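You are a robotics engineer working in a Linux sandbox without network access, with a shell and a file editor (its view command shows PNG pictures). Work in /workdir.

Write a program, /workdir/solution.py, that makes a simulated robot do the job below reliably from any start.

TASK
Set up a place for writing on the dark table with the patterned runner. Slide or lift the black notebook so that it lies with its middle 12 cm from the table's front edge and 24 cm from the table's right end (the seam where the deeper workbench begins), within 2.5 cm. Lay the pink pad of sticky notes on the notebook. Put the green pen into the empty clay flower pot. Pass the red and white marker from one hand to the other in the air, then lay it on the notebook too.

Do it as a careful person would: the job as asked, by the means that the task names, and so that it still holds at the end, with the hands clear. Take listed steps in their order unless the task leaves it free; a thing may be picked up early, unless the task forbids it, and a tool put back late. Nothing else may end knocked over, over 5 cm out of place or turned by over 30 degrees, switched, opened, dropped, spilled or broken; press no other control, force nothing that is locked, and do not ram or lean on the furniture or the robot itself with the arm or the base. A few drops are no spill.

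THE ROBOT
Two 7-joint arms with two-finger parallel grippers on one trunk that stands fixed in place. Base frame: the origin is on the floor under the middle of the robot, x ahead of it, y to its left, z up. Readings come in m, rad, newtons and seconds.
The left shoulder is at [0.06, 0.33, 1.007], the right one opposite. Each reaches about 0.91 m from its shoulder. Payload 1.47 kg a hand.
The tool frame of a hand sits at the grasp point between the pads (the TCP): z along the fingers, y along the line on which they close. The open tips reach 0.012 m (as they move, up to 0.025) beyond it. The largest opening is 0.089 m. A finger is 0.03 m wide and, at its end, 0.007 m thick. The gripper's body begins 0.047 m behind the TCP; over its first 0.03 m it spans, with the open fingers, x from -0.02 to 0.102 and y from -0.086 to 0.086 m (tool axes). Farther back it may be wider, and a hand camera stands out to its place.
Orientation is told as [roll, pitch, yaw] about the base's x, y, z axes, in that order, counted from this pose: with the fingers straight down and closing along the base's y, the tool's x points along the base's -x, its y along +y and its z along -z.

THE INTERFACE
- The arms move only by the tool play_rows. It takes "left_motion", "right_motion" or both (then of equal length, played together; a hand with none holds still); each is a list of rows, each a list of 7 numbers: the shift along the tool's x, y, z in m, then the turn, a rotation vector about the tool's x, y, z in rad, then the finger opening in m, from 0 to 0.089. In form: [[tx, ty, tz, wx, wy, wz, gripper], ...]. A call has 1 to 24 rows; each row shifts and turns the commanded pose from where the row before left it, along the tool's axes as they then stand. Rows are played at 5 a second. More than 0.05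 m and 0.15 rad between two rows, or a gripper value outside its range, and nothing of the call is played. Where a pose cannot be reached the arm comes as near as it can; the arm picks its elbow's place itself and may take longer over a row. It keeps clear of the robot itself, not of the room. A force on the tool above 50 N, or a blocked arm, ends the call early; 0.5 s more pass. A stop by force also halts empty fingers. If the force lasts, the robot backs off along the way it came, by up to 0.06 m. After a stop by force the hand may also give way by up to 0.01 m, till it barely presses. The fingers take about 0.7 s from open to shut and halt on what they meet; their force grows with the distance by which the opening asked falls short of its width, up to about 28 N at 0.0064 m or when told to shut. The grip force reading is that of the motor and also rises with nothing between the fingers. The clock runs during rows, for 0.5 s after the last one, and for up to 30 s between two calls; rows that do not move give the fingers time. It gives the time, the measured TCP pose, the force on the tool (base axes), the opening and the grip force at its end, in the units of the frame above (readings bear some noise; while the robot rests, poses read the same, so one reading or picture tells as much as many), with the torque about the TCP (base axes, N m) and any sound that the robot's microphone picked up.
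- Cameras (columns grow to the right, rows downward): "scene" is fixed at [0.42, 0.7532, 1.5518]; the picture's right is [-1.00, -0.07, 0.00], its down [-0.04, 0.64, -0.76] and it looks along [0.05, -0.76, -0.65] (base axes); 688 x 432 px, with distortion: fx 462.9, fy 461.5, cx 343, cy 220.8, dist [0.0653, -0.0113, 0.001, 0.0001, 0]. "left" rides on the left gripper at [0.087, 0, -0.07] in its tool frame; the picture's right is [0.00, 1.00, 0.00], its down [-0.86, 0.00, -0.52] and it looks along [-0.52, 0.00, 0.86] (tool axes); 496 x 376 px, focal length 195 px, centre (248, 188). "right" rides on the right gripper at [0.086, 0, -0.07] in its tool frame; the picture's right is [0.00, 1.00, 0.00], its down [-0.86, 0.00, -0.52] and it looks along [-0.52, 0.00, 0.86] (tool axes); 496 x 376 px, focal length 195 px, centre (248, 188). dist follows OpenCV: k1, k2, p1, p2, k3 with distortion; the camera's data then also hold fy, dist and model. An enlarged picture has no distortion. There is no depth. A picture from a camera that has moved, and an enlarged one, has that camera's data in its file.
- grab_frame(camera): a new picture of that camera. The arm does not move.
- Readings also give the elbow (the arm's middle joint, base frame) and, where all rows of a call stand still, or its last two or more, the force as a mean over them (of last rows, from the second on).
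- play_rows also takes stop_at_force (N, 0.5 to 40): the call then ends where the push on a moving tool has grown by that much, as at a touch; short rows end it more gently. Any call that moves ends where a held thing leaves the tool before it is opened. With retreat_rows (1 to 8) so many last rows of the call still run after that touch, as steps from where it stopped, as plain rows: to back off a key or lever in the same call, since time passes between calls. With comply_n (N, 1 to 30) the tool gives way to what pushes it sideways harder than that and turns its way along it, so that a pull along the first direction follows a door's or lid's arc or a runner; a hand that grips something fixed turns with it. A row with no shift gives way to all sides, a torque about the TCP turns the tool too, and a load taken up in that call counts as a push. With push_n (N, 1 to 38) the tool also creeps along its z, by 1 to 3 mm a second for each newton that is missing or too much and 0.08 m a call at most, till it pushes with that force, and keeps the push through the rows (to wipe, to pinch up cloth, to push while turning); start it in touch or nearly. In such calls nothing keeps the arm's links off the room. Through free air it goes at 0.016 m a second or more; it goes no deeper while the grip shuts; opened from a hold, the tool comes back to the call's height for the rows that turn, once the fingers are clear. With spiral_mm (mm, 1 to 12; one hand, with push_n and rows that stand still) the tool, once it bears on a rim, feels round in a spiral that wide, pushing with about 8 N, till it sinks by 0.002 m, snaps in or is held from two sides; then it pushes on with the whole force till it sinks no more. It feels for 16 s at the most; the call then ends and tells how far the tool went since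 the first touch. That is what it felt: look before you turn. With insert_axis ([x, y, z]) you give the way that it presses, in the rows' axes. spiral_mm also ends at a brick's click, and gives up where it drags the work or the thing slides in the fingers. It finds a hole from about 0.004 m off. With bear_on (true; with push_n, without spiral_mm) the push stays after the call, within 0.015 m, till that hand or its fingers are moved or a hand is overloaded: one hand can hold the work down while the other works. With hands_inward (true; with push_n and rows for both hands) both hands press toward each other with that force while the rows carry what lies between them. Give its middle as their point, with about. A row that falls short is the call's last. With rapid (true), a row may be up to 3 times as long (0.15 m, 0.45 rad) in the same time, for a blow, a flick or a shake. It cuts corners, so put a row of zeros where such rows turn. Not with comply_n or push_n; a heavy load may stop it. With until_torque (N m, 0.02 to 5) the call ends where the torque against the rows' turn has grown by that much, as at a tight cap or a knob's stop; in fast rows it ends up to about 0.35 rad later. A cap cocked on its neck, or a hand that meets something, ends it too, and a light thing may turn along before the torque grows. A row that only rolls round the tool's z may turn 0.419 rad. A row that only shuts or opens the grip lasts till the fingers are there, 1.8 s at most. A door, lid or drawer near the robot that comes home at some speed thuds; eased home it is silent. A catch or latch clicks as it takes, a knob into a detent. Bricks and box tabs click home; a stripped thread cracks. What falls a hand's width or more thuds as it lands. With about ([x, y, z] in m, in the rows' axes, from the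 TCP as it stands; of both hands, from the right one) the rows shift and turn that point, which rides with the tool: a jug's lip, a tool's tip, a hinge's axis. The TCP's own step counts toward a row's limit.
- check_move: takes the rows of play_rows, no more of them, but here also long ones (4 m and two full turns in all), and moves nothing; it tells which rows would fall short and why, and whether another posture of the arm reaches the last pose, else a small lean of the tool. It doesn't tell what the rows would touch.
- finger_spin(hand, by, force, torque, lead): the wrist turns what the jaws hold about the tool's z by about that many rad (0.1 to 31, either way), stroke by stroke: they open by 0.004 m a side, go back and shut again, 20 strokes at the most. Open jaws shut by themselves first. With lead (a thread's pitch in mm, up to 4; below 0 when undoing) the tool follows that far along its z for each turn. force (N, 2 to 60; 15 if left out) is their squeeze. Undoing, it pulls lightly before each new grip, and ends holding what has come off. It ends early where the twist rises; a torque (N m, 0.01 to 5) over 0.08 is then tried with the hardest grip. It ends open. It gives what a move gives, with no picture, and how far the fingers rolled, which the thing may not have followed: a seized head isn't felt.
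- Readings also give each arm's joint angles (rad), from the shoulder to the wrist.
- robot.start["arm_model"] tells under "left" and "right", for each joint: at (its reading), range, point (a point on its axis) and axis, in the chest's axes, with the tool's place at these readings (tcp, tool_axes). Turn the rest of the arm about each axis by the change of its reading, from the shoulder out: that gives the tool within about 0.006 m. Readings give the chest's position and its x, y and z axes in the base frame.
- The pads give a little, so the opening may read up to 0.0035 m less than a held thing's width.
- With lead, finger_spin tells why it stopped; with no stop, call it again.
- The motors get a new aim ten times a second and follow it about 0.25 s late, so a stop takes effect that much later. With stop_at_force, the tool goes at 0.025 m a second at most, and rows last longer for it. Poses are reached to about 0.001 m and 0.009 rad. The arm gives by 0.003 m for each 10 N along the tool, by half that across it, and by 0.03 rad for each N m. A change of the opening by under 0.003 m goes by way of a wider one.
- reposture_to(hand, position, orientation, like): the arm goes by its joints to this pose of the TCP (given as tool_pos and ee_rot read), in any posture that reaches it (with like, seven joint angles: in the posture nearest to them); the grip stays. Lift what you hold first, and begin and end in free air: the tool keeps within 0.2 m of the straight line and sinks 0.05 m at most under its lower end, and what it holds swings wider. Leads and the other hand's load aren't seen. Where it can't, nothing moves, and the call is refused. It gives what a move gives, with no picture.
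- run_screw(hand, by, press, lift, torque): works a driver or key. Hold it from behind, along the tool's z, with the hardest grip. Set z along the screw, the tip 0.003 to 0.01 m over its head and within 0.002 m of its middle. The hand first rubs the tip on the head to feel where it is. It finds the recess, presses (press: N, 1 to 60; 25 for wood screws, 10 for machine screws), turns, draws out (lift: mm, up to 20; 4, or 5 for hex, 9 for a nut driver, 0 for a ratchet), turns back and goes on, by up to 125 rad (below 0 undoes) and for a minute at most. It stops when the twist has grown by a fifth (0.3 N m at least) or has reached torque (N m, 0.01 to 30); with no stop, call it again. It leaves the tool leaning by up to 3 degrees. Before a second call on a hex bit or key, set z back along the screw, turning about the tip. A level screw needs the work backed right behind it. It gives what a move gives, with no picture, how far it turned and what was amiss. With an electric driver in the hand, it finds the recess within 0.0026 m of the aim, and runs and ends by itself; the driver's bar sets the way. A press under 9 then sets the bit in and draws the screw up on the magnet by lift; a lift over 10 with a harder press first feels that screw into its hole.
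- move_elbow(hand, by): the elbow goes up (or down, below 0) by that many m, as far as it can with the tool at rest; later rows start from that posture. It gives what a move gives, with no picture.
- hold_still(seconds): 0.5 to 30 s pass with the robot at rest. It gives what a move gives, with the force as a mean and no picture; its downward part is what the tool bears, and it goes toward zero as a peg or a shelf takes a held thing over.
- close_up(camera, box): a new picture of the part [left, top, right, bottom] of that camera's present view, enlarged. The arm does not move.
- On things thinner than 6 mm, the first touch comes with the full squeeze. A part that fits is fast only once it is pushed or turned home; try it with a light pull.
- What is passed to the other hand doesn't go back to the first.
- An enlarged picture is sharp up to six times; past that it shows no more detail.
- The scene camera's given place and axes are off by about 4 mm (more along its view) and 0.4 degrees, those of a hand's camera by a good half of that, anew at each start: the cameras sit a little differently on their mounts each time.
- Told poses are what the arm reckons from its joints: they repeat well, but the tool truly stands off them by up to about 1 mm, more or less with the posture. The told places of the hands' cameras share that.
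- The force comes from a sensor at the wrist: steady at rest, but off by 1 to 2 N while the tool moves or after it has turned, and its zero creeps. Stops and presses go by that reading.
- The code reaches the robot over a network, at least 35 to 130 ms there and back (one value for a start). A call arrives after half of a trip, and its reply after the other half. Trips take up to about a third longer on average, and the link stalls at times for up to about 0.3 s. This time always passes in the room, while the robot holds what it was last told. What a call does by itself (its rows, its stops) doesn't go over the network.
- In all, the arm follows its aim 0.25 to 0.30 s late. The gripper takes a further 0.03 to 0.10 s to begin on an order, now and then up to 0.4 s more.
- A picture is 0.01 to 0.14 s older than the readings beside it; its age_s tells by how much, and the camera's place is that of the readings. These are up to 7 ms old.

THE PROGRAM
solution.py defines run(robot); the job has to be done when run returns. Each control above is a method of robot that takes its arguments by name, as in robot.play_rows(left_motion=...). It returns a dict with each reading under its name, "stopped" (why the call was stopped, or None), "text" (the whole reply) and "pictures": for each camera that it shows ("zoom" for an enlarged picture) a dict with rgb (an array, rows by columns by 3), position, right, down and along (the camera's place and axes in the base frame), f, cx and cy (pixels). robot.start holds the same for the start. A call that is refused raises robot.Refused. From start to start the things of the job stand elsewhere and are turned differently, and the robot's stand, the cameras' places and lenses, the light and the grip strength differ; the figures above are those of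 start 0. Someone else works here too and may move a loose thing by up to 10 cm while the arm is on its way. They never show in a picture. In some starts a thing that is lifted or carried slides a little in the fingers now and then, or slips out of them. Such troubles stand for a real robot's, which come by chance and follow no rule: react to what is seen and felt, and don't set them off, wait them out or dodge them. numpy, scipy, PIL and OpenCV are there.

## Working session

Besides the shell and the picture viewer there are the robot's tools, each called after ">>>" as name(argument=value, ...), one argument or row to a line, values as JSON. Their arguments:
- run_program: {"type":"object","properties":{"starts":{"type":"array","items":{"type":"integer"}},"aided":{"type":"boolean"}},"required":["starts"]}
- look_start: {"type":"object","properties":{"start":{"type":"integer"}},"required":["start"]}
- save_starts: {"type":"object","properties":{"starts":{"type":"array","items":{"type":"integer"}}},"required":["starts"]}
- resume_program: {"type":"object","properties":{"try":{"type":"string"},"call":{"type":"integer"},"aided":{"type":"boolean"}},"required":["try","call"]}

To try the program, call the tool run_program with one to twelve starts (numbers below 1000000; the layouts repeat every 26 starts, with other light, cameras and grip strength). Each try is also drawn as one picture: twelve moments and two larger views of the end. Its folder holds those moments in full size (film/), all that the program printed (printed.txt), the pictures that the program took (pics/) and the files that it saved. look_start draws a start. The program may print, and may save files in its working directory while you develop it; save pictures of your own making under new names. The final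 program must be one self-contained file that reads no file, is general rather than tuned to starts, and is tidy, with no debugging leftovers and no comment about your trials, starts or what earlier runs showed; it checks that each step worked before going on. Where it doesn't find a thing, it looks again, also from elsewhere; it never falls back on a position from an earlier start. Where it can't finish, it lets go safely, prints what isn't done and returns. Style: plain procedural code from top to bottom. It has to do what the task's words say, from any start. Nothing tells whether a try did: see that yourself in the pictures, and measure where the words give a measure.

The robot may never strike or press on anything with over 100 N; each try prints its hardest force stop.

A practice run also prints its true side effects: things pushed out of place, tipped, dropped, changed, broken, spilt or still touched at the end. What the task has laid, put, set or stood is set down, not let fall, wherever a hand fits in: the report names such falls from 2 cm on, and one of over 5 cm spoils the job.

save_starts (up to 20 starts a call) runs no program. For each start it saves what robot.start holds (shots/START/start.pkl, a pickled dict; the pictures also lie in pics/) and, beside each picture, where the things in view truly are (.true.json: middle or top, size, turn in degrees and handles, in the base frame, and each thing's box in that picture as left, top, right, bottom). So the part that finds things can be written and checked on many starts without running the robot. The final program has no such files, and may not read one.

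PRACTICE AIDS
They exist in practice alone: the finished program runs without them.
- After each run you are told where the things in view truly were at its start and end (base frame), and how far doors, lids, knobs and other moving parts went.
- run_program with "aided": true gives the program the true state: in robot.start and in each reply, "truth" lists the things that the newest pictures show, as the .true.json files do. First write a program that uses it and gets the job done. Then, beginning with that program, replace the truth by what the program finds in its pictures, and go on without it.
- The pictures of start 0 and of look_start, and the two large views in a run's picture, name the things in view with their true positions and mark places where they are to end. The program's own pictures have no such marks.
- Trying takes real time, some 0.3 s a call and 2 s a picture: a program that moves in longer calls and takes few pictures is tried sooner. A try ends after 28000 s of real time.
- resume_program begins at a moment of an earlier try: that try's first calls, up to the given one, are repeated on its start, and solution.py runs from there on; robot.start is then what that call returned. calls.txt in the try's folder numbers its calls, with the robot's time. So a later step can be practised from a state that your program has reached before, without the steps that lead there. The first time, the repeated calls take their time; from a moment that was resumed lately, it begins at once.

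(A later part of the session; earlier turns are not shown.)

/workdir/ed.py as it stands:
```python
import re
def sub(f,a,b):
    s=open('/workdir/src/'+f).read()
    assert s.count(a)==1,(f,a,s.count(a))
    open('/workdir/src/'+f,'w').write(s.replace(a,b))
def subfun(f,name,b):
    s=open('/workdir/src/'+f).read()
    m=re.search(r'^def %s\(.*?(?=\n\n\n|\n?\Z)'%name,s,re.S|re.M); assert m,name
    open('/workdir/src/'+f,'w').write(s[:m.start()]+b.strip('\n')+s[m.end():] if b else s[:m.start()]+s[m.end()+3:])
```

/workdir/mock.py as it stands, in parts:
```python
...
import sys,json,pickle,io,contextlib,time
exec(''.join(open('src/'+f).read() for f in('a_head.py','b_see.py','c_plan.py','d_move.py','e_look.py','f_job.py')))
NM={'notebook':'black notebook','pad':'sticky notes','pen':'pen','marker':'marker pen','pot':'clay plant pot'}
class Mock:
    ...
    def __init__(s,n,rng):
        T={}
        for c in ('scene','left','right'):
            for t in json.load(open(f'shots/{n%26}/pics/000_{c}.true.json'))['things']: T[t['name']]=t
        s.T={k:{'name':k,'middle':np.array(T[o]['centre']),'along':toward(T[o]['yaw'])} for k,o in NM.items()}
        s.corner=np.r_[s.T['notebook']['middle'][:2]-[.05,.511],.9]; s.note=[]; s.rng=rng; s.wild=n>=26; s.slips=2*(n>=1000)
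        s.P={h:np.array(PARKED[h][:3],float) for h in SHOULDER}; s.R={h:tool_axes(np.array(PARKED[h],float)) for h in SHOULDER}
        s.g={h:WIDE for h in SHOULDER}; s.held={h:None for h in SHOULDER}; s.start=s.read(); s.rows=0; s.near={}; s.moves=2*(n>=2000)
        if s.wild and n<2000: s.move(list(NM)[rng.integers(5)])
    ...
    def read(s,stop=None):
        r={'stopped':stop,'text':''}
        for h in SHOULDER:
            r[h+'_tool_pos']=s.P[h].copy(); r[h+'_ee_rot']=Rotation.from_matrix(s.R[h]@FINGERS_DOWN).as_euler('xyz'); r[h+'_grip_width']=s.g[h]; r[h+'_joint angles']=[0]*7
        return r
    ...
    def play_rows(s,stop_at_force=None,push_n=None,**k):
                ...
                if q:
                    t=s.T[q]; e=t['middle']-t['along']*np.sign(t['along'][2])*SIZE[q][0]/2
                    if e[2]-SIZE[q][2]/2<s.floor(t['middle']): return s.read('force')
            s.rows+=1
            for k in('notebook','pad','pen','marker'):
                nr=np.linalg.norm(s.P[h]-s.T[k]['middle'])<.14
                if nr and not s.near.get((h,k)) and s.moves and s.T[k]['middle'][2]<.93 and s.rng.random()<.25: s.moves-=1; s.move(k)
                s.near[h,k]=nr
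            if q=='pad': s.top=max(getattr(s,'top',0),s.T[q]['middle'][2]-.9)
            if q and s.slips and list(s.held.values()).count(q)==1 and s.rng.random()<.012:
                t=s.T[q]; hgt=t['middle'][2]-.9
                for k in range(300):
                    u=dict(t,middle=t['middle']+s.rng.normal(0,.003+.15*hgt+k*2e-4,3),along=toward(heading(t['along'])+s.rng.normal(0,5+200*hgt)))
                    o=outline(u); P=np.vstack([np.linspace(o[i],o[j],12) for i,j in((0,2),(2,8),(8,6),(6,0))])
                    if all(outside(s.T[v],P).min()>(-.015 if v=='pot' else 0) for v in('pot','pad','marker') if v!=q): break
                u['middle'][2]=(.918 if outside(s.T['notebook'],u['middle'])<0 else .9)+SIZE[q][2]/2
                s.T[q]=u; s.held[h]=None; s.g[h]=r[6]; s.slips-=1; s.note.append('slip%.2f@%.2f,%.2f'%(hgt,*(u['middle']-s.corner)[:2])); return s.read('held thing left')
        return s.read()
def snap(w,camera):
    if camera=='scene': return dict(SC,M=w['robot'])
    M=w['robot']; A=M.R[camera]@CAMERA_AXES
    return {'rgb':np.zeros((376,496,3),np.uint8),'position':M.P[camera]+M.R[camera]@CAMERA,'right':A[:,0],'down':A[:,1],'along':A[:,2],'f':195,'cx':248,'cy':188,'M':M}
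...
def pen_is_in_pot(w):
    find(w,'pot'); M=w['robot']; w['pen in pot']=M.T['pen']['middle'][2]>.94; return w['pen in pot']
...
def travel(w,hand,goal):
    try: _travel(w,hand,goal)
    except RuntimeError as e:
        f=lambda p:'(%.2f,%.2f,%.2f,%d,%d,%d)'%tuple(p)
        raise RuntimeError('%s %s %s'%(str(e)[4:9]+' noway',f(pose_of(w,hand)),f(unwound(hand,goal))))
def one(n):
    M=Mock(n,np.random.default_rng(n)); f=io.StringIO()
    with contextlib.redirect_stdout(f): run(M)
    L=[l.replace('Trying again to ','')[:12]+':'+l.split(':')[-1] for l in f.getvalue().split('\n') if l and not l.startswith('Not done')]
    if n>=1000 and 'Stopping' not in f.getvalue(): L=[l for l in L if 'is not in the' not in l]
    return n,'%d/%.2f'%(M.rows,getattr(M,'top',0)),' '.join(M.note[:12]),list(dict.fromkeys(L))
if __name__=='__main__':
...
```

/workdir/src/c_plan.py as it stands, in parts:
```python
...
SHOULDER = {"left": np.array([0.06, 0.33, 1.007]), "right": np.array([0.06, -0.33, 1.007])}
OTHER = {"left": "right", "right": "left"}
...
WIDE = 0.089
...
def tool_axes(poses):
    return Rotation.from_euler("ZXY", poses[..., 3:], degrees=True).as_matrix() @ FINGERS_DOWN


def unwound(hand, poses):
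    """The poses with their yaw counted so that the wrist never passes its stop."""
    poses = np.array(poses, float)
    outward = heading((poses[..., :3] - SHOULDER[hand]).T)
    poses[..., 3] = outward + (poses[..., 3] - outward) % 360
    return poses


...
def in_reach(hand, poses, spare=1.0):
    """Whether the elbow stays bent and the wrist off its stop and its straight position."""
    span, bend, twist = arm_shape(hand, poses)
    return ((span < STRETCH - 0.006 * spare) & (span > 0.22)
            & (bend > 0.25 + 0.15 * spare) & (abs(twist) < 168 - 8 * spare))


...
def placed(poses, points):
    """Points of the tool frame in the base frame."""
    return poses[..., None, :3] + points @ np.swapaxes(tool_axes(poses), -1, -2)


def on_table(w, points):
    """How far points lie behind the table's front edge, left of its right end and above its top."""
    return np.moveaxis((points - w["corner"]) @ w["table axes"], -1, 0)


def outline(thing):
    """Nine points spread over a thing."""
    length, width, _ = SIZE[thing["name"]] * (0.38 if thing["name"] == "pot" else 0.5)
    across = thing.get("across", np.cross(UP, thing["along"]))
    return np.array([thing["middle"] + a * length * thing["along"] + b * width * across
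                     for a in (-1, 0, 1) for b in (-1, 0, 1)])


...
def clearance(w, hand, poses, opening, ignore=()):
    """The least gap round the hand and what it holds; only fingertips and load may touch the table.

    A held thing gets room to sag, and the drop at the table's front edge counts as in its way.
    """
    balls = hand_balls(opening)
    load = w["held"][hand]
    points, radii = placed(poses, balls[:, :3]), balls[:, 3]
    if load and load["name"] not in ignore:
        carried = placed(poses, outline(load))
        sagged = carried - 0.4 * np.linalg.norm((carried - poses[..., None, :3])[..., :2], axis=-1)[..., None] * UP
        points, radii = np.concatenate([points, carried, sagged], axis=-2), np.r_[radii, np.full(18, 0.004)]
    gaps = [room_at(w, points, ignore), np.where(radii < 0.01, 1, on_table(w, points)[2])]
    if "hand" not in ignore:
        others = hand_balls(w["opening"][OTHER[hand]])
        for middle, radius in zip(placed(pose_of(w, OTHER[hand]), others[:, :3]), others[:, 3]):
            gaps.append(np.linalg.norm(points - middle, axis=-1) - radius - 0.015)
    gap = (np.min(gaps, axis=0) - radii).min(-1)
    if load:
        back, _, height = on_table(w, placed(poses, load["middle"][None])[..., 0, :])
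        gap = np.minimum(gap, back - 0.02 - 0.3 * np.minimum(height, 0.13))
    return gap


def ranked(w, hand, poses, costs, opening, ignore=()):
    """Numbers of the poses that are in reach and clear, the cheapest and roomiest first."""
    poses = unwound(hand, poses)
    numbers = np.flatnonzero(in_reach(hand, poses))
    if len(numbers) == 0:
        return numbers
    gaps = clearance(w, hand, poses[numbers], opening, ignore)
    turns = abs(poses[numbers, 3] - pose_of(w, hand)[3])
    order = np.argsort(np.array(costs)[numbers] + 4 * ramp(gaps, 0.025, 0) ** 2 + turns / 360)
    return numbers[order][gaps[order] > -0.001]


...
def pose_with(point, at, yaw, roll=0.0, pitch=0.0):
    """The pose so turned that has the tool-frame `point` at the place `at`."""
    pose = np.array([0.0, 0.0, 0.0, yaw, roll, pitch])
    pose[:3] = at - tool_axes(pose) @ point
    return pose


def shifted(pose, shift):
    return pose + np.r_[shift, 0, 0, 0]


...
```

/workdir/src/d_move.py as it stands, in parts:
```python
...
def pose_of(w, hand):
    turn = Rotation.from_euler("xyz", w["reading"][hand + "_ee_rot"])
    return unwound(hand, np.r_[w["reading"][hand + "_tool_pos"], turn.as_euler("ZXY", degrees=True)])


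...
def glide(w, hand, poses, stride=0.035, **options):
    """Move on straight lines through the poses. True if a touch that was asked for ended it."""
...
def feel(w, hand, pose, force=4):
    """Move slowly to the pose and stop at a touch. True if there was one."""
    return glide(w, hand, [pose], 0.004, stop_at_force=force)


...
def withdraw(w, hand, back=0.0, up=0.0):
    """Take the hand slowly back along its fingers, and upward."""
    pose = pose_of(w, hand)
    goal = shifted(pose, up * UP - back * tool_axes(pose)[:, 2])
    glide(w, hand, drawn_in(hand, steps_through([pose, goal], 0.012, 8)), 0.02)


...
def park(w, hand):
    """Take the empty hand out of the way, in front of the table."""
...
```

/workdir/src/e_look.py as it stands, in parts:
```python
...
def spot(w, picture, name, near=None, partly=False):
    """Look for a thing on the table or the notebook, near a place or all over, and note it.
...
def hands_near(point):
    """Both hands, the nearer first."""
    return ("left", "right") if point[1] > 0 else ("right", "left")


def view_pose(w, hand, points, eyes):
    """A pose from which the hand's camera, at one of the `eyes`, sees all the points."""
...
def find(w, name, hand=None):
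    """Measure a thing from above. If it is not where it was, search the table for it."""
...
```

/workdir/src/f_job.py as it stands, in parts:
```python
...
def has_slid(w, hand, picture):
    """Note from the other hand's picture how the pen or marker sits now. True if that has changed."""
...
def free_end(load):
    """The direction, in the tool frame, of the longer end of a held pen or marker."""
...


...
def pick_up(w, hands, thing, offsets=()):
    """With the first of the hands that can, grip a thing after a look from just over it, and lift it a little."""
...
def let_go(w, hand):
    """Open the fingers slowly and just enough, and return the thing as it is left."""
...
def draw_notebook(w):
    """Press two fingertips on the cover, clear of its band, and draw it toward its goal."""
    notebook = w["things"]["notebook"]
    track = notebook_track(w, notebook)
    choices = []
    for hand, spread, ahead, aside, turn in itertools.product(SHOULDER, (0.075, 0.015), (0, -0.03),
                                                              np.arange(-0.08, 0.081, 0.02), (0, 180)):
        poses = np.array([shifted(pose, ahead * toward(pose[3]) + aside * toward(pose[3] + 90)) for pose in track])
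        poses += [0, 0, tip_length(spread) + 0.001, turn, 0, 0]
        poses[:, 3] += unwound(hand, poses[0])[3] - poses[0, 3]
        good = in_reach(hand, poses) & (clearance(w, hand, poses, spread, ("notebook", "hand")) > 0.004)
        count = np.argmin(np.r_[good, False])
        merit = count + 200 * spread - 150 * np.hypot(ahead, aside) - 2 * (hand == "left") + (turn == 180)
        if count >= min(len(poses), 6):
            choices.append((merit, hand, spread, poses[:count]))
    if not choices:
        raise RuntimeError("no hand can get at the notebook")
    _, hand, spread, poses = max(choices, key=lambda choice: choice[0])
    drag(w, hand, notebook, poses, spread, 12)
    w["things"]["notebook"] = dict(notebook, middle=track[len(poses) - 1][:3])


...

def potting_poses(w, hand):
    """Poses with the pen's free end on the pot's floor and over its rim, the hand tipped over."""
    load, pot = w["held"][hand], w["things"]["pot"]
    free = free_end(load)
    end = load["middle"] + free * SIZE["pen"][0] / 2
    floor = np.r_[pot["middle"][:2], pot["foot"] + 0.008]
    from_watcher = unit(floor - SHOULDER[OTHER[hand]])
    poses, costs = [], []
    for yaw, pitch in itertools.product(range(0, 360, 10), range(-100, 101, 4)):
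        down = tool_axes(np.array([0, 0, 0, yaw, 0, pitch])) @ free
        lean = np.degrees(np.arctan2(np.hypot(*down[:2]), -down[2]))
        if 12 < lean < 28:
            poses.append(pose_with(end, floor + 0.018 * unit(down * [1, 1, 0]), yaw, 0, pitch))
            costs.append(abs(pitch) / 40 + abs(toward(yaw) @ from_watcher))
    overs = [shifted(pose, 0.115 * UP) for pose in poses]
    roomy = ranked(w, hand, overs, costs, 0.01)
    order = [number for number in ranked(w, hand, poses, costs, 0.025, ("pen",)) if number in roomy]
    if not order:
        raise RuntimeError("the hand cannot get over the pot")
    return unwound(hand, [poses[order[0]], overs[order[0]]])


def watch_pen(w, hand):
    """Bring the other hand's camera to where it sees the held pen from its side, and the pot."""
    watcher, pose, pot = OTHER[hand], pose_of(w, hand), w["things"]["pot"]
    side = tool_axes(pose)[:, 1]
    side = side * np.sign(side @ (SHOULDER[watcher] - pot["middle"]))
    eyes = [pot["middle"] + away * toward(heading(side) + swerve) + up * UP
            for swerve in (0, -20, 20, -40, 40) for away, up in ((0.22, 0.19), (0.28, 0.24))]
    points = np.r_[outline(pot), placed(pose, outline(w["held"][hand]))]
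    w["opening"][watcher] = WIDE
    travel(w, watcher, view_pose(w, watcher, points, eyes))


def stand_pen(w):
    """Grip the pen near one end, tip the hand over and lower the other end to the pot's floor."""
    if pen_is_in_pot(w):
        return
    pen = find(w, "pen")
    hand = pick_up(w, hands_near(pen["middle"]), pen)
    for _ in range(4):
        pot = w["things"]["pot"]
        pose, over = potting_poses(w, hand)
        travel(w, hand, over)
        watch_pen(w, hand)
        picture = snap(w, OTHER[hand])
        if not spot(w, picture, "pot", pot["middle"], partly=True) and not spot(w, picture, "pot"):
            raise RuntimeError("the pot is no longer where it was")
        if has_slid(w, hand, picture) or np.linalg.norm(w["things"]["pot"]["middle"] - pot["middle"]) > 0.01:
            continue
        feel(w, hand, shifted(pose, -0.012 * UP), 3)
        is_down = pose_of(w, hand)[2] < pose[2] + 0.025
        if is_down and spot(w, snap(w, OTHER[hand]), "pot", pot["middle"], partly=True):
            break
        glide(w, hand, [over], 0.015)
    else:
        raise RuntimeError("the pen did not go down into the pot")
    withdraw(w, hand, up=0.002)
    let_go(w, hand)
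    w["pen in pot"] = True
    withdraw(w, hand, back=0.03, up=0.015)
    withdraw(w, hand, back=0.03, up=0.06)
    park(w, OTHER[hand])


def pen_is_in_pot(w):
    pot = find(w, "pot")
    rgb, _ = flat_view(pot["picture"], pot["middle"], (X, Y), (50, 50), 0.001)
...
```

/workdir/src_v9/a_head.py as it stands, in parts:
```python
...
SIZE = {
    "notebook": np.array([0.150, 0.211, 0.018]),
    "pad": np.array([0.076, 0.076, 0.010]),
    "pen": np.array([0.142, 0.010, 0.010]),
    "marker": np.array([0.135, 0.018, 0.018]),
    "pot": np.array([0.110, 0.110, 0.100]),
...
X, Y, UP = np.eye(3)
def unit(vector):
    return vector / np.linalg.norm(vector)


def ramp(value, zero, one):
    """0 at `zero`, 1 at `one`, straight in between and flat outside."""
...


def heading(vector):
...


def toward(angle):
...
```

```bash
cd /workdir; cp -r src src_v11; cat > /tmp/e5.py <<'E'
import sys; sys.path.insert(0,'/workdir')
from ed import *
sub('c_plan.py','''    points, radii = placed(poses, balls[:, :3]), balls[:, 3]
    if load and load["name"] not in ignore:
        carried = placed(poses, outline(load))
        sagged = carried - 0.4 * np.linalg.norm((carried - poses[..., None, :3])[..., :2], axis=-1)[..., None] * UP
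        points, radii = np.concatenate([points, carried, sagged], axis=-2), np.r_[radii, np.full(18, 0.004)]
''','''    if load and load["name"] not in ignore:
        carried = outline(load)
        sagged = carried + np.outer(0.4 * abs(carried[:, 0]), [0, 0, 1])
        balls = np.r_[balls, np.c_[np.r_[carried, sagged], np.full(18, 0.004)]]
    points, radii = placed(poses, balls[:, :3]), balls[:, 3]
''')
sub('c_plan.py','''    poses = unwound(hand, poses)
    numbers = np.flatnonzero(in_reach(hand, poses))
    if len(numbers) == 0:
        return numbers
''','''    poses = unwound(hand, np.reshape(poses, (-1, 6)))
    numbers = np.flatnonzero(in_reach(hand, poses) if len(poses) else [])
    if len(numbers) == 0:
        return numbers
''')
subfun('f_job.py','potting_poses','''
def potting_poses(w, hand):
    """Four poses with the pen's free end down: beside the pot, lifted, over its mouth and on its floor."""
    load, pot = w["held"][hand], w["things"]["pot"]
    free = free_end(load)
    end = load["middle"] + free * SIZE["pen"][0] / 2
    floor = np.r_[pot["middle"][:2], pot["foot"] + 0.008]
    from_watcher = unit(floor - SHOULDER[OTHER[hand]])
    plans, costs = [], []
    for yaw, pitch in itertools.product(range(0, 360, 10), range(-100, 101, 4)):
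        axes = tool_axes(np.array([0, 0, 0, yaw, 0, pitch]))
        down = axes @ free
        if not 12 < np.degrees(np.arctan2(np.hypot(*down[:2]), -down[2])) < 28:
            continue
        inside = pose_with(end, floor + 0.018 * toward(heading(down)), yaw, 0, pitch)
        for swerve in (-60, -30, 0, 30, 60):
            aside = -0.1 * toward(heading(axes[:, 2]) + swerve)
            plans.append([shifted(inside, shift) for shift in (aside + 0.027 * UP, aside + 0.115 * UP, 0.115 * UP)]
                         + [inside])
            costs.append(abs(pitch) / 40 + abs(toward(yaw) @ from_watcher) + abs(swerve) / 300
                         + 5 * abs(on_table(w, floor + aside)[0] - 0.2))
    plans = np.reshape(plans, (-1, 4, 6))
    gaps = np.min([clearance(w, hand, plans[:, stage], 0.01) for stage in range(3)], axis=0)
    for number in ranked(w, hand, plans[:, 3], costs + 2 * ramp(gaps, 0.015, 0), 0.025, ("pen",)):
        if gaps[number] > 0 and in_reach(hand, unwound(hand, plans[number])).all():
            return unwound(hand, plans[number])
    raise RuntimeError(f"the {hand} hand cannot get over the pot")
''')
subfun('f_job.py','watch_pen','''
def watch_pen(w, hand):
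    """Bring the other hand's camera to the side of the held pen, and measure pen and pot anew."""
    watcher, pose, pot = OTHER[hand], pose_of(w, hand), w["things"]["pot"]
    side = tool_axes(pose)[:, 1]
    side = side * np.sign(side @ (SHOULDER[watcher] - pot["middle"]))
    eyes = [pot["middle"] + away * toward(heading(side) + swerve) + up * UP
            for swerve in (0, -20, 20, -40, 40) for away, up in ((0.22, 0.19), (0.28, 0.24))]
    points = np.r_[outline(pot), placed(pose, outline(w["held"][hand]))]
    w["opening"][watcher] = WIDE
    travel(w, watcher, view_pose(w, watcher, points, eyes))
    picture = snap(w, watcher)
    if not spot(w, picture, "pot", pot["middle"], partly=True) and not spot(w, picture, "pot"):
        raise RuntimeError("the pot is no longer where it was")
    has_slid(w, hand, picture)
''')
subfun('f_job.py','stand_pen','''
def stand_pen(w):
    """Grip the pen near one end, carry it low to the pot, tip the hand over and stand it on the pot's floor."""
    if pen_is_in_pot(w):
        return
    pen = find(w, "pen")
    hand = pick_up(w, hands_near(pen["middle"]), pen)
    beside, start = potting_poses(w, hand)[0], pose_of(w, hand)
    shares = np.linspace(0, 1, 6)
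    level = [np.r_[beside[:2] + share * (start - beside)[:2], start[2], beside[3], start[4:]] for share in shares]
    for number in ranked(w, hand, level, 3 * shares, 0.01)[:1]:
        travel(w, hand, level[number])
    for _ in range(3):
        travel(w, hand, potting_poses(w, hand)[0])
        watch_pen(w, hand)
        beside, lifted, over, inside = potting_poses(w, hand)
        travel(w, hand, beside)
        glide(w, hand, [lifted, over, shifted(inside, 0.075 * UP)], 0.02)
        feel(w, hand, shifted(inside, -0.012 * UP), 3)
        is_down = pose_of(w, hand)[2] < inside[2] + 0.025
        if is_down and spot(w, snap(w, OTHER[hand]), "pot", w["things"]["pot"]["middle"], partly=True):
            break
        glide(w, hand, [over], 0.015)
        park(w, OTHER[hand])
    else:
        raise RuntimeError("the pen did not go down into the pot")
    withdraw(w, hand, up=0.002)
    let_go(w, hand)
    w["pen in pot"] = True
    withdraw(w, hand, back=0.03, up=0.015)
    withdraw(w, hand, back=0.03, up=0.06)
    park(w, OTHER[hand])
''')
sub('f_job.py','''    for hand, spread, ahead, aside, turn in itertools.product(SHOULDER, (0.075, 0.015), (0, -0.03),
                                                              np.arange(-0.08, 0.081, 0.02), (0, 180)):
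        poses = np.array([shifted(pose, ahead * toward(pose[3]) + aside * toward(pose[3] + 90)) for pose in track])
''','''    stances = [(0.075, 0), (0.075, 180)] + [(0.015, turn) for turn in range(0, 360, 90)]
    for hand, (spread, turn), ahead, aside in itertools.product(SHOULDER, stances, (0.02, 0, -0.025, -0.05),
                                                                np.arange(-0.08, 0.081, 0.01)):
        poses = np.array([shifted(pose, ahead * toward(pose[3]) + aside * toward(pose[3] + 90)) for pose in track])
''')
s=open('/workdir/mock.py').read()
s=s.replace("            if q=='pad': s.top=max(getattr(s,'top',0),s.T[q]['middle'][2]-.9)\n","            if q: s.top[q]=s.top.get(q,0)+int(s.T[q]['middle'][2]>(1.01 if q=='pen' else .97))\n").replace("s.near={};","s.near={}; s.top={};").replace("'%d/%.2f'%(M.rows,getattr(M,'top',0))","'%d/%s'%(M.rows,','.join(map(str,M.top.values())))")
open('/workdir/mock.py','w').write(s)
E
python3 /tmp/e5.py; ./build.sh; export OMP_NUM_THREADS=1 OPENBLAS_NUM_THREADS=1; time python3 mock.py 'range(26)' v | awk '{printf "%s %s %s %d; ",$1,$2,$6,NF}'; grep -E "^(2041|2108|2160|2084) " /tmp/mock2.txt | sed 's/.*Stopping//' 
```

```text
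1440 solution.py
0 667/0,26,20 -lpen(120,0,68) 10; 1 662/0,26,34 -lpen(120,0,67) 10; 2 600/0,22,26 -lpen(119,0,68) 10; 3 578/0,25,18 -lpen(119,0,71) 10; 4 663/0,25,30 -lpen(120,0,72) 10; 5 597/0,26,29 -lpen(119,0,68) 10; 6 636/0,26,28 -lpen(120,0,68) 10; 7 569/0,26,23 -lpen(120,0,68) 10; 8 639/0,26,27 -lpen(119,0,68) 10; 9 633/0,26,20 -lpen(120,0,68) 10; 10 626/0,26,12 -lpen(120,0,68) 10; 11 584/0,23,46 -lpen(110,0,59) 10; 12 661/0,26,48 -lpen(120,0,67) 10; 13 661/0,25,37 -lpen(120,0,72) 10; 14 700/0,26,52 -lpen(119,0,68) 10; 15 597/0,25,21 -lpen(119,0,72) 10; 16 553/0,22,16 -lpen(300,0,-68) 10; 17 563/0,27,35 -lpen(119,0,63) 10; 18 734/0,27,26 -lpen(130,0,68) 10; 19 649/0,26,27 -lpen(119,0,68) 10; 20 585/0,26,30 -lpen(119,0,68) 10; 21 642/0,26,18 -lpen(120,0,68) 10; 22 577/0,23,32 -lpen(109,0,68) 10; 23 641/0,26,19 -lpen(120,0,68) 10; 24 657/0,25,26 -lpen(120,0,72) 10; 25 586/0,26,28 -lpen(110,0,72) 10; : ri: right noway (0.76,-0.02,0.97,95,-12,-27) (0.61,0.20,0.97,90,0,-28)
: ri: right noway (0.72,-0.06,0.96,113,-7,-7) (0.74,-0.24,0.96,90,0,-6)
: ri: right noway (0.69,-0.11,0.96,67,3,0) (0.56,0.07,0.96,90,0,0)
: le: left  noway (0.70,0.07,0.96,275,0,-13) (0.61,0.16,0.96,270,0,-14)
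real	0m54.900s
user	1m44.859s
sys	0m0.635s
```

```bash
cd /workdir && ls && wc -l src/*.py && cat build.sh && cat src/a_head.py src/b_see.py
```

```text
L
S.py
__pycache__
acc.py
ba.pkl
ba.py
base.py
build.sh
data.py
ed.py
grid.py
mock.py
mont.py
pics
runs
shots
show.py
solution.py
src
src_v11
src_v9
start0
t1.py
t10.py
t11.py
t12.py
t13.py
t14.py
t2.py
t3.py
t4.py
t5.py
t6.py
t7.py
t8.py
t9.py
   50 src/a_head.py
  235 src/b_see.py
  211 src/c_plan.py
  147 src/d_move.py
  199 src/e_look.py
  532 src/f_job.py
   66 src/z_debug.py
 1440 total
#!/bin/sh
cd /workdir
if [ "$1" = final ]; then cat src/[a-y]_*.py > solution.py; else cat src/[a-z]_*.py > solution.py; fi
python3 -m py_compile solution.py && wc -l solution.py
"""Set up a place for writing on the dark table.

The hand cameras survey the table and find its front edge and right end. The
notebook is slid to its place under two fingertips, the pad is laid on it, the
pen is stood in the pot, and the marker is passed from the right hand to the
left and laid beside the pad. Each step is checked by eye before the next.

Lengths are in metres and angles in degrees. `w` is a dict that holds the
robot, its latest readings and what has been seen so far.
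"""
import itertools

import cv2
import numpy as np
from scipy.optimize import least_squares
from scipy.spatial.transform import Rotation

# The job
TABLE_HEIGHT = 0.90
FROM_FRONT, FROM_END = 0.12, 0.24
SIZE = {
    "notebook": np.array([0.150, 0.211, 0.018]),
    "pad": np.array([0.076, 0.076, 0.010]),
    "pen": np.array([0.142, 0.010, 0.010]),
    "marker": np.array([0.135, 0.018, 0.018]),
    "pot": np.array([0.110, 0.110, 0.100]),
}
BAND = 0.0525  # from the notebook's middle to its elastic band
POT_RINGS = [(0, 0.055), (0.02, 0.054), (0.05, 0.046), (0.075, 0.042), (0.1, 0.038)]  # depth under the rim, radius

X, Y, UP = np.eye(3)


def unit(vector):
    return vector / np.linalg.norm(vector)


def ramp(value, zero, one):
    """0 at `zero`, 1 at `one`, straight in between and flat outside."""
    return np.clip((value - zero) / (one - zero), 0, 1)


def heading(vector):
    return np.degrees(np.arctan2(vector[1], vector[0]))


def toward(angle):
    return np.array([np.cos(np.radians(angle)), np.sin(np.radians(angle)), 0.0])


# ---------------------------------------------------------------- pictures

# For each thing: the turns to try, and the least score that counts as seen.
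SEARCH = {
    "front edge": (np.arange(-12, 13, 1.5), 0.4),
    "seam": (np.arange(-12, 13, 1.0), 0.35),
    "notebook": (np.arange(-180, 180, 3.0), 0.5),
    "pad": (np.arange(-45, 45, 7.5), 0.58),
    "pen": (np.arange(-180, 180, 5.0), 0.5),
    "marker": (np.arange(-180, 180, 7.5), 0.6),
    "pot": (np.zeros(1), 0.45),
}


def camera_axes(picture):
    return np.column_stack([picture["right"], picture["down"], picture["along"]])


def remounted(picture, mount):
    """The picture with its camera shifted and turned by the mount's error."""
    axes = camera_axes(picture)
    right, down, along = (axes @ Rotation.from_rotvec(mount[3:]).as_matrix()).T
    return dict(picture, position=picture["position"] + axes @ mount[:3],
                right=right, down=down, along=along)


def mount_error(pictures):
    """The camera's error on its mount: rays to the same spot have to meet."""
    sift = cv2.SIFT_create(contrastThreshold=0.02)
    spots = []
    for picture in pictures:
        grey = cv2.cvtColor(picture["rgb"], cv2.COLOR_RGB2GRAY)
        keys, marks = sift.detectAndCompute(grey, None)
        rays = (np.array([key.pt for key in keys]) + 0.25 - [picture["cx"], picture["cy"]]) / picture["f"]
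        off_hand = (rays[:, 1] < 0.09) | ((rays[:, 1] < 0.57) & (abs(rays[:, 0]) < 0.32))
        spots.append((np.c_[rays, np.ones(len(rays))][off_hand], marks[off_hand]))
    first, second, rays = [], [], []
    for i, j in itertools.combinations(range(len(pictures)), 2):
        for best, next_best in cv2.BFMatcher().knnMatch(spots[i][1], spots[j][1], k=2):
            if best.distance < 0.8 * next_best.distance:
                first.append(i)
                second.append(j)
                rays.append((spots[i][0][best.queryIdx], spots[j][0][best.trainIdx]))
    rays = np.array(rays)
    mount = np.zeros(6)
    if len(rays) < 30:
        return mount

    def misses(mount):
        cameras = [remounted(picture, mount) for picture in pictures]
        axes = np.array([camera_axes(camera) for camera in cameras])
        places = np.array([camera["position"] for camera in cameras])
        a = np.einsum("nij,nj->ni", axes[first], rays[:, 0])
        b = np.einsum("nij,nj->ni", axes[second], rays[:, 1])
        base = places[second] - places[first]
        normal_a, normal_b = np.cross(base, a), np.cross(base, b)
        return pictures[0]["f"] * (normal_a * b).sum(1) / np.sqrt((normal_a ** 2 + normal_b ** 2).sum(1))

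    for pixels in (8, 1.5, 0.8):
        good = abs(misses(mount)) < pixels
        mount = least_squares(lambda m: np.r_[misses(m)[good], m / 0.01], mount,
                              x_scale=0.001, loss="soft_l1", f_scale=0.3).x
    return mount


def pixels_of(picture, points):
    """Column and row of each point, and whether it falls inside the picture."""
    x, y, depth = np.moveaxis((points - picture["position"]) @ camera_axes(picture), -1, 0)
    x, y = x / np.maximum(depth, 1e-3), y / np.maximum(depth, 1e-3)
    square = np.minimum(x * x + y * y, 2)
    k1, k2 = picture.get("dist", (0, 0))[:2]
    swell = 1 + square * (k1 + square * k2)
    column = picture["f"] * x * swell + picture["cx"] - 0.5
    row = picture.get("fy", picture["f"]) * y * swell + picture["cy"] - 0.5
    height, width = picture["rgb"].shape[:2]
    inside = (column > 2) & (column < width - 3) & (row > 2) & (row < height - 3)
    return column.astype(np.float32), row.astype(np.float32), inside


def flat_view(picture, centre, axes, half, cell):
    """The picture as it lies on a plane; rows run along axes[0], columns along axes[1]."""
    a, b = np.meshgrid(*(np.arange(-n, n + 1) * cell for n in half), indexing="ij")
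    column, row, inside = pixels_of(picture, centre + a[..., None] * axes[0] + b[..., None] * axes[1])
    blur = 0.4 * cell * picture["f"] / np.linalg.norm(centre - picture["position"])
    rgb = cv2.GaussianBlur(picture["rgb"].astype(np.float32) / 255, (0, 0), max(blur, 0.6))
    return cv2.remap(rgb, column, row, cv2.INTER_LINEAR, borderMode=cv2.BORDER_REPLICATE), inside


def cues(rgb, cell):
    """Maps of the colours and edges by which the things are told apart."""
    hue, saturation, value = cv2.split(cv2.cvtColor(rgb, cv2.COLOR_RGB2HSV))
    red, green, blue = cv2.split(rgb)

    def hue_near(middle, width):
        return ramp(abs((hue - middle + 180) % 360 - 180), 1.6 * width, width)

    def relief(kind, rows, columns):
        window = np.ones((2 * round(rows / cell) + 1, 2 * round(columns / cell) + 1), np.uint8)
        return cv2.morphologyEx(np.log(value + 0.03), kind, window)

    shade = np.log(cv2.GaussianBlur(rgb, (0, 0), 0.0012 / cell) + 0.03)
    down, across = np.gradient(shade, cell, axis=(0, 1))
    straight, skew = (down ** 2 - across ** 2).sum(2), (2 * down * across).sum(2)
    strength = np.hypot(straight, skew) + 15 ** 2
    light = ramp(value - float(np.clip(np.median(value), 0.22, 0.55)), 0.12, 0.36)
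    pale = light * ramp(saturation, 0.58, 0.45)
    glare = ramp(value, 0.7, 1.0)  # bright reds fade and turn yellowish
    return {
        "red": hue_near(-1 + 4 * glare, 9) * ramp(saturation + 0.12 * glare, 0.3, 0.5) * ramp(value, 0.12, 0.3),
        "green": hue_near(120, 32) * ramp(saturation, 0.15, 0.35) * ramp(value, 0.06, 0.15),
        "clay": hue_near(18 + 8 * glare, 7) * ramp(saturation + 0.08 * glare, 0.33, 0.48) * ramp(value, 0.15, 0.35),
        "white": light * ramp(saturation, 0.3, 0.16),
        "glint": ramp(relief(cv2.MORPH_TOPHAT, 0.008, 0.008), 0.15, 0.6) * ramp(saturation, 0.55, 0.4),
        "pale": pale,
        "pink": pale * (0.55 + 0.45 * ramp(red + 2 * blue - 3 * green, 0.02, 0.12)),  # glare can turn it white
        "warm": np.clip(shade[..., 0] - shade[..., 2], -0.2, 0.3),
        "wood": hue_near(30, 12) * ramp(saturation, 0.25, 0.45),
        "crack": ramp(relief(cv2.MORPH_BLACKHAT, 0, 0.004), 0.05, 0.25),
        "stripe": ramp(relief(cv2.MORPH_BLACKHAT, 0.007, 0.007), 0.03, 0.25) * ramp(saturation, 0.4, 0.25),
        "busy": ramp(np.sqrt(strength), 60, 160),
        "straight": straight / strength,
        "skew": skew / strength,
    }


def pattern(name, u, v, cell, eye):
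    """A thing's features, each a list of (cue, weight, area), over its own coordinates u and v."""
    def between(value, low, high):
        return ramp(np.minimum(value - low, high - value), -cell / 2, cell / 2)

    def line(value):
        return between(value, -0.001, 0.001)

    def rod(cue, length, radius, weight=1.0):
        return [(cue, weight, length * ramp(abs(v), 1.3 * radius, 0.3 * radius)),
                (cue, -0.8 * weight, length * ramp(abs(v), radius, 2.5 * radius) * (abs(v) < 3 * radius))]

    if name == "front edge":
        length = abs(v) < 0.15
        return [[("edge", 1, length * line(u))],
                [("wood", 1, length * between(u, -0.02, 0)), ("wood", -1, length * between(u, 0, 0.03))]]
    if name == "seam":
        length = abs(u) < 0.14
        return [[("crack", 1, length * line(v)), ("crack", -1, length * between(abs(v), 0.005, 0.012))]]
    if name == "notebook":
        wide, long = SIZE[name][:2] / 2
        out = np.maximum(abs(u) - wide, abs(v) - long)
        off_band = np.where(abs(v) < long, abs(u - BAND), 1)
        sides = [("edge", 0.8, line(u - side * wide) * (abs(v) < long)) for side in (-1, 1)]
        sides += [("edge", -0.8, line(v - side * long) * (abs(u) < wide)) for side in (-1, 1)]
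        band = [("stripe", 1, between(off_band, -1, 0.0035)), ("stripe", -1, between(off_band, 0.0035, 0.012))]
        cooler = [("warm", 4, between(out, 0.004, 0.02)), ("warm", -4, between(out, -0.018, -0.002)),
                  ("seen", 0.5, out < 0), ("busy", -0.5, between(out, -0.016, -0.006))]
        return [[side, ("seen", 0.2, out < 0)] for side in sides] + [band, band, cooler]
    if name == "pad":
        out = np.maximum(abs(u), abs(v)) - SIZE[name][0] / 2
        return [[("pink", 1, out < 0), ("pink", -0.7, between(out, 0.008, 0.016))],
                [("pale", 1, ramp(out, 0.003, -0.008) * (out > -0.014)),
                 ("pale", -0.8, ramp(out, -0.002, 0.01) * (out < 0.014))]]
    if name == "pen":
        beyond = between(abs(u + 0.021), 0.043, 0.065) * (abs(v) < 0.005)
        barrel, nib = between(u, -0.062, 0.02), between(u, 0.054, 0.066)
        return [rod("green", barrel, 0.005, 0.75) + rod("glint", nib, 0.003, 0.3)
                + [("green", -0.5, beyond), ("glint", -0.3, between(u, 0.026, 0.048) * (abs(v) < 0.004))]]
    if name == "marker":
        beyond = between(abs(u), 0.074, 0.088) * (abs(v) < 0.015)
        plug, barrel, cap = between(u, -0.0675, -0.06), between(u, -0.06, 0.02), between(u, 0.02, 0.0675)
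        return [rod("red", cap + 2 * plug, 0.009) + [("red", -0.5, beyond)], rod("white", barrel, 0.009)]
    rings = [(depth / (eye[2] + depth), radius) for depth, radius in POT_RINGS]
    out = np.min([np.hypot(u - k * eye[0], v - k * eye[1]) - (1 - k) * radius for k, radius in rings], axis=0)
    return [[("clay", 1, between(out, -0.007, 0)), ("clay", -0.8, between(out, 0.001, 0.008))]]


def best_match(picture, name, centre, span, axes, angles, cell, grip):
    """Slide and turn a thing's pattern over a plane: (score, place, angle).

    The score is the geometric mean over its features, so that each has to show.
    """
    size = np.hypot(*SIZE[name][:2]) / 2 + 0.025 if name in SIZE else 0.155
    half = round((size + abs(grip or 0)) / cell)
    slack = np.round(np.array(span) / cell).astype(int)
    rgb, inside = flat_view(picture, centre, axes, slack + half, cell)
    maps = {cue: (values * inside).astype(np.float32) for cue, values in dict(cues(rgb, cell), seen=1).items()}
    eye = picture["position"] - centre if max(span) < 0.1 else UP
    a, b = np.meshgrid(*(np.arange(-half, half + 1, dtype=np.float32) * cell,) * 2, indexing="ij")
    off_fingers = 1 if grip is None else np.hypot(a, b) > 0.022
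    best = (-np.inf, centre, 0.0)
    for angle in angles:
        cos, sin, _ = map(float, toward(angle))
        maps["edge"] = (cos * cos - sin * sin) * maps["straight"] + 2 * sin * cos * maps["skew"]
        features = pattern(name, a * cos + b * sin + (grip or 0), b * cos - a * sin, cell, eye)
        scores = 1.0
        for feature in features:
            kernels = {}
            for cue, weight, area in feature:
                shown = area * off_fingers
                kernels[cue] = kernels.get(cue, 0) + weight * shown / max(shown.sum(), area.sum() / 3)
            fit = sum(cv2.matchTemplate(maps[cue], kernel.astype(np.float32), cv2.TM_CCORR)
                      for cue, kernel in kernels.items())
            scores = scores * np.clip(fit, 0.01, 1.1) ** (1 / len(features))
        if scores.max() > best[0]:
            shift = (np.unravel_index(scores.argmax(), scores.shape) - slack) * cell
            best = (float(scores.max()), centre + shift @ np.array(axes), float(angle))
    return best


def locate(picture, name, centre, span, axes=(X, Y), strictness=1.0, grip=None):
    """Find a thing on a plane within `span` of `centre`, or return None.

    A held thing points roughly along axes[0]; `centre` is then where it is held, `grip` from its middle.
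    """
    angles, least = SEARCH[name]
    if grip is not None:
        angles = angles[abs(angles) <= 60]
    cell = 0.002 if name == "seam" else 0.003
    _, place, angle = best_match(picture, name, centre, span, axes, angles, cell, grip)
    if name == "pot":
        span = (0.025, 0.025)
    else:
        span, angles = (0.007, 0.007), angle + np.linspace(-0.8, 0.8, 11) * (angles[1] - angles[0])
    score, place, angle = best_match(picture, name, place, span, axes, angles, 0.0008, grip)
    if score < strictness * least:
        return None
    along = toward(angle)[:2] @ np.array(axes)
    return {"name": name, "middle": place - (grip or 0) * along, "along": along, "score": score}


def band_in_place(picture, notebook):
    """From close by the notebook's ends are faint, but its elastic band has to run right up to both."""
    axes = (notebook["along"], np.cross(UP, notebook["along"]))
    rgb, inside = flat_view(picture, notebook["middle"] + BAND * axes[0], axes, (20, 100), 0.001)
    stripes = cv2.blur(cues(rgb, 0.001)["stripe"] * inside, (1, 4))[14:27]
    return all(stripes[:, first:first + 15].mean(1).max() > 0.5 for first in (0, 93, 186))
```

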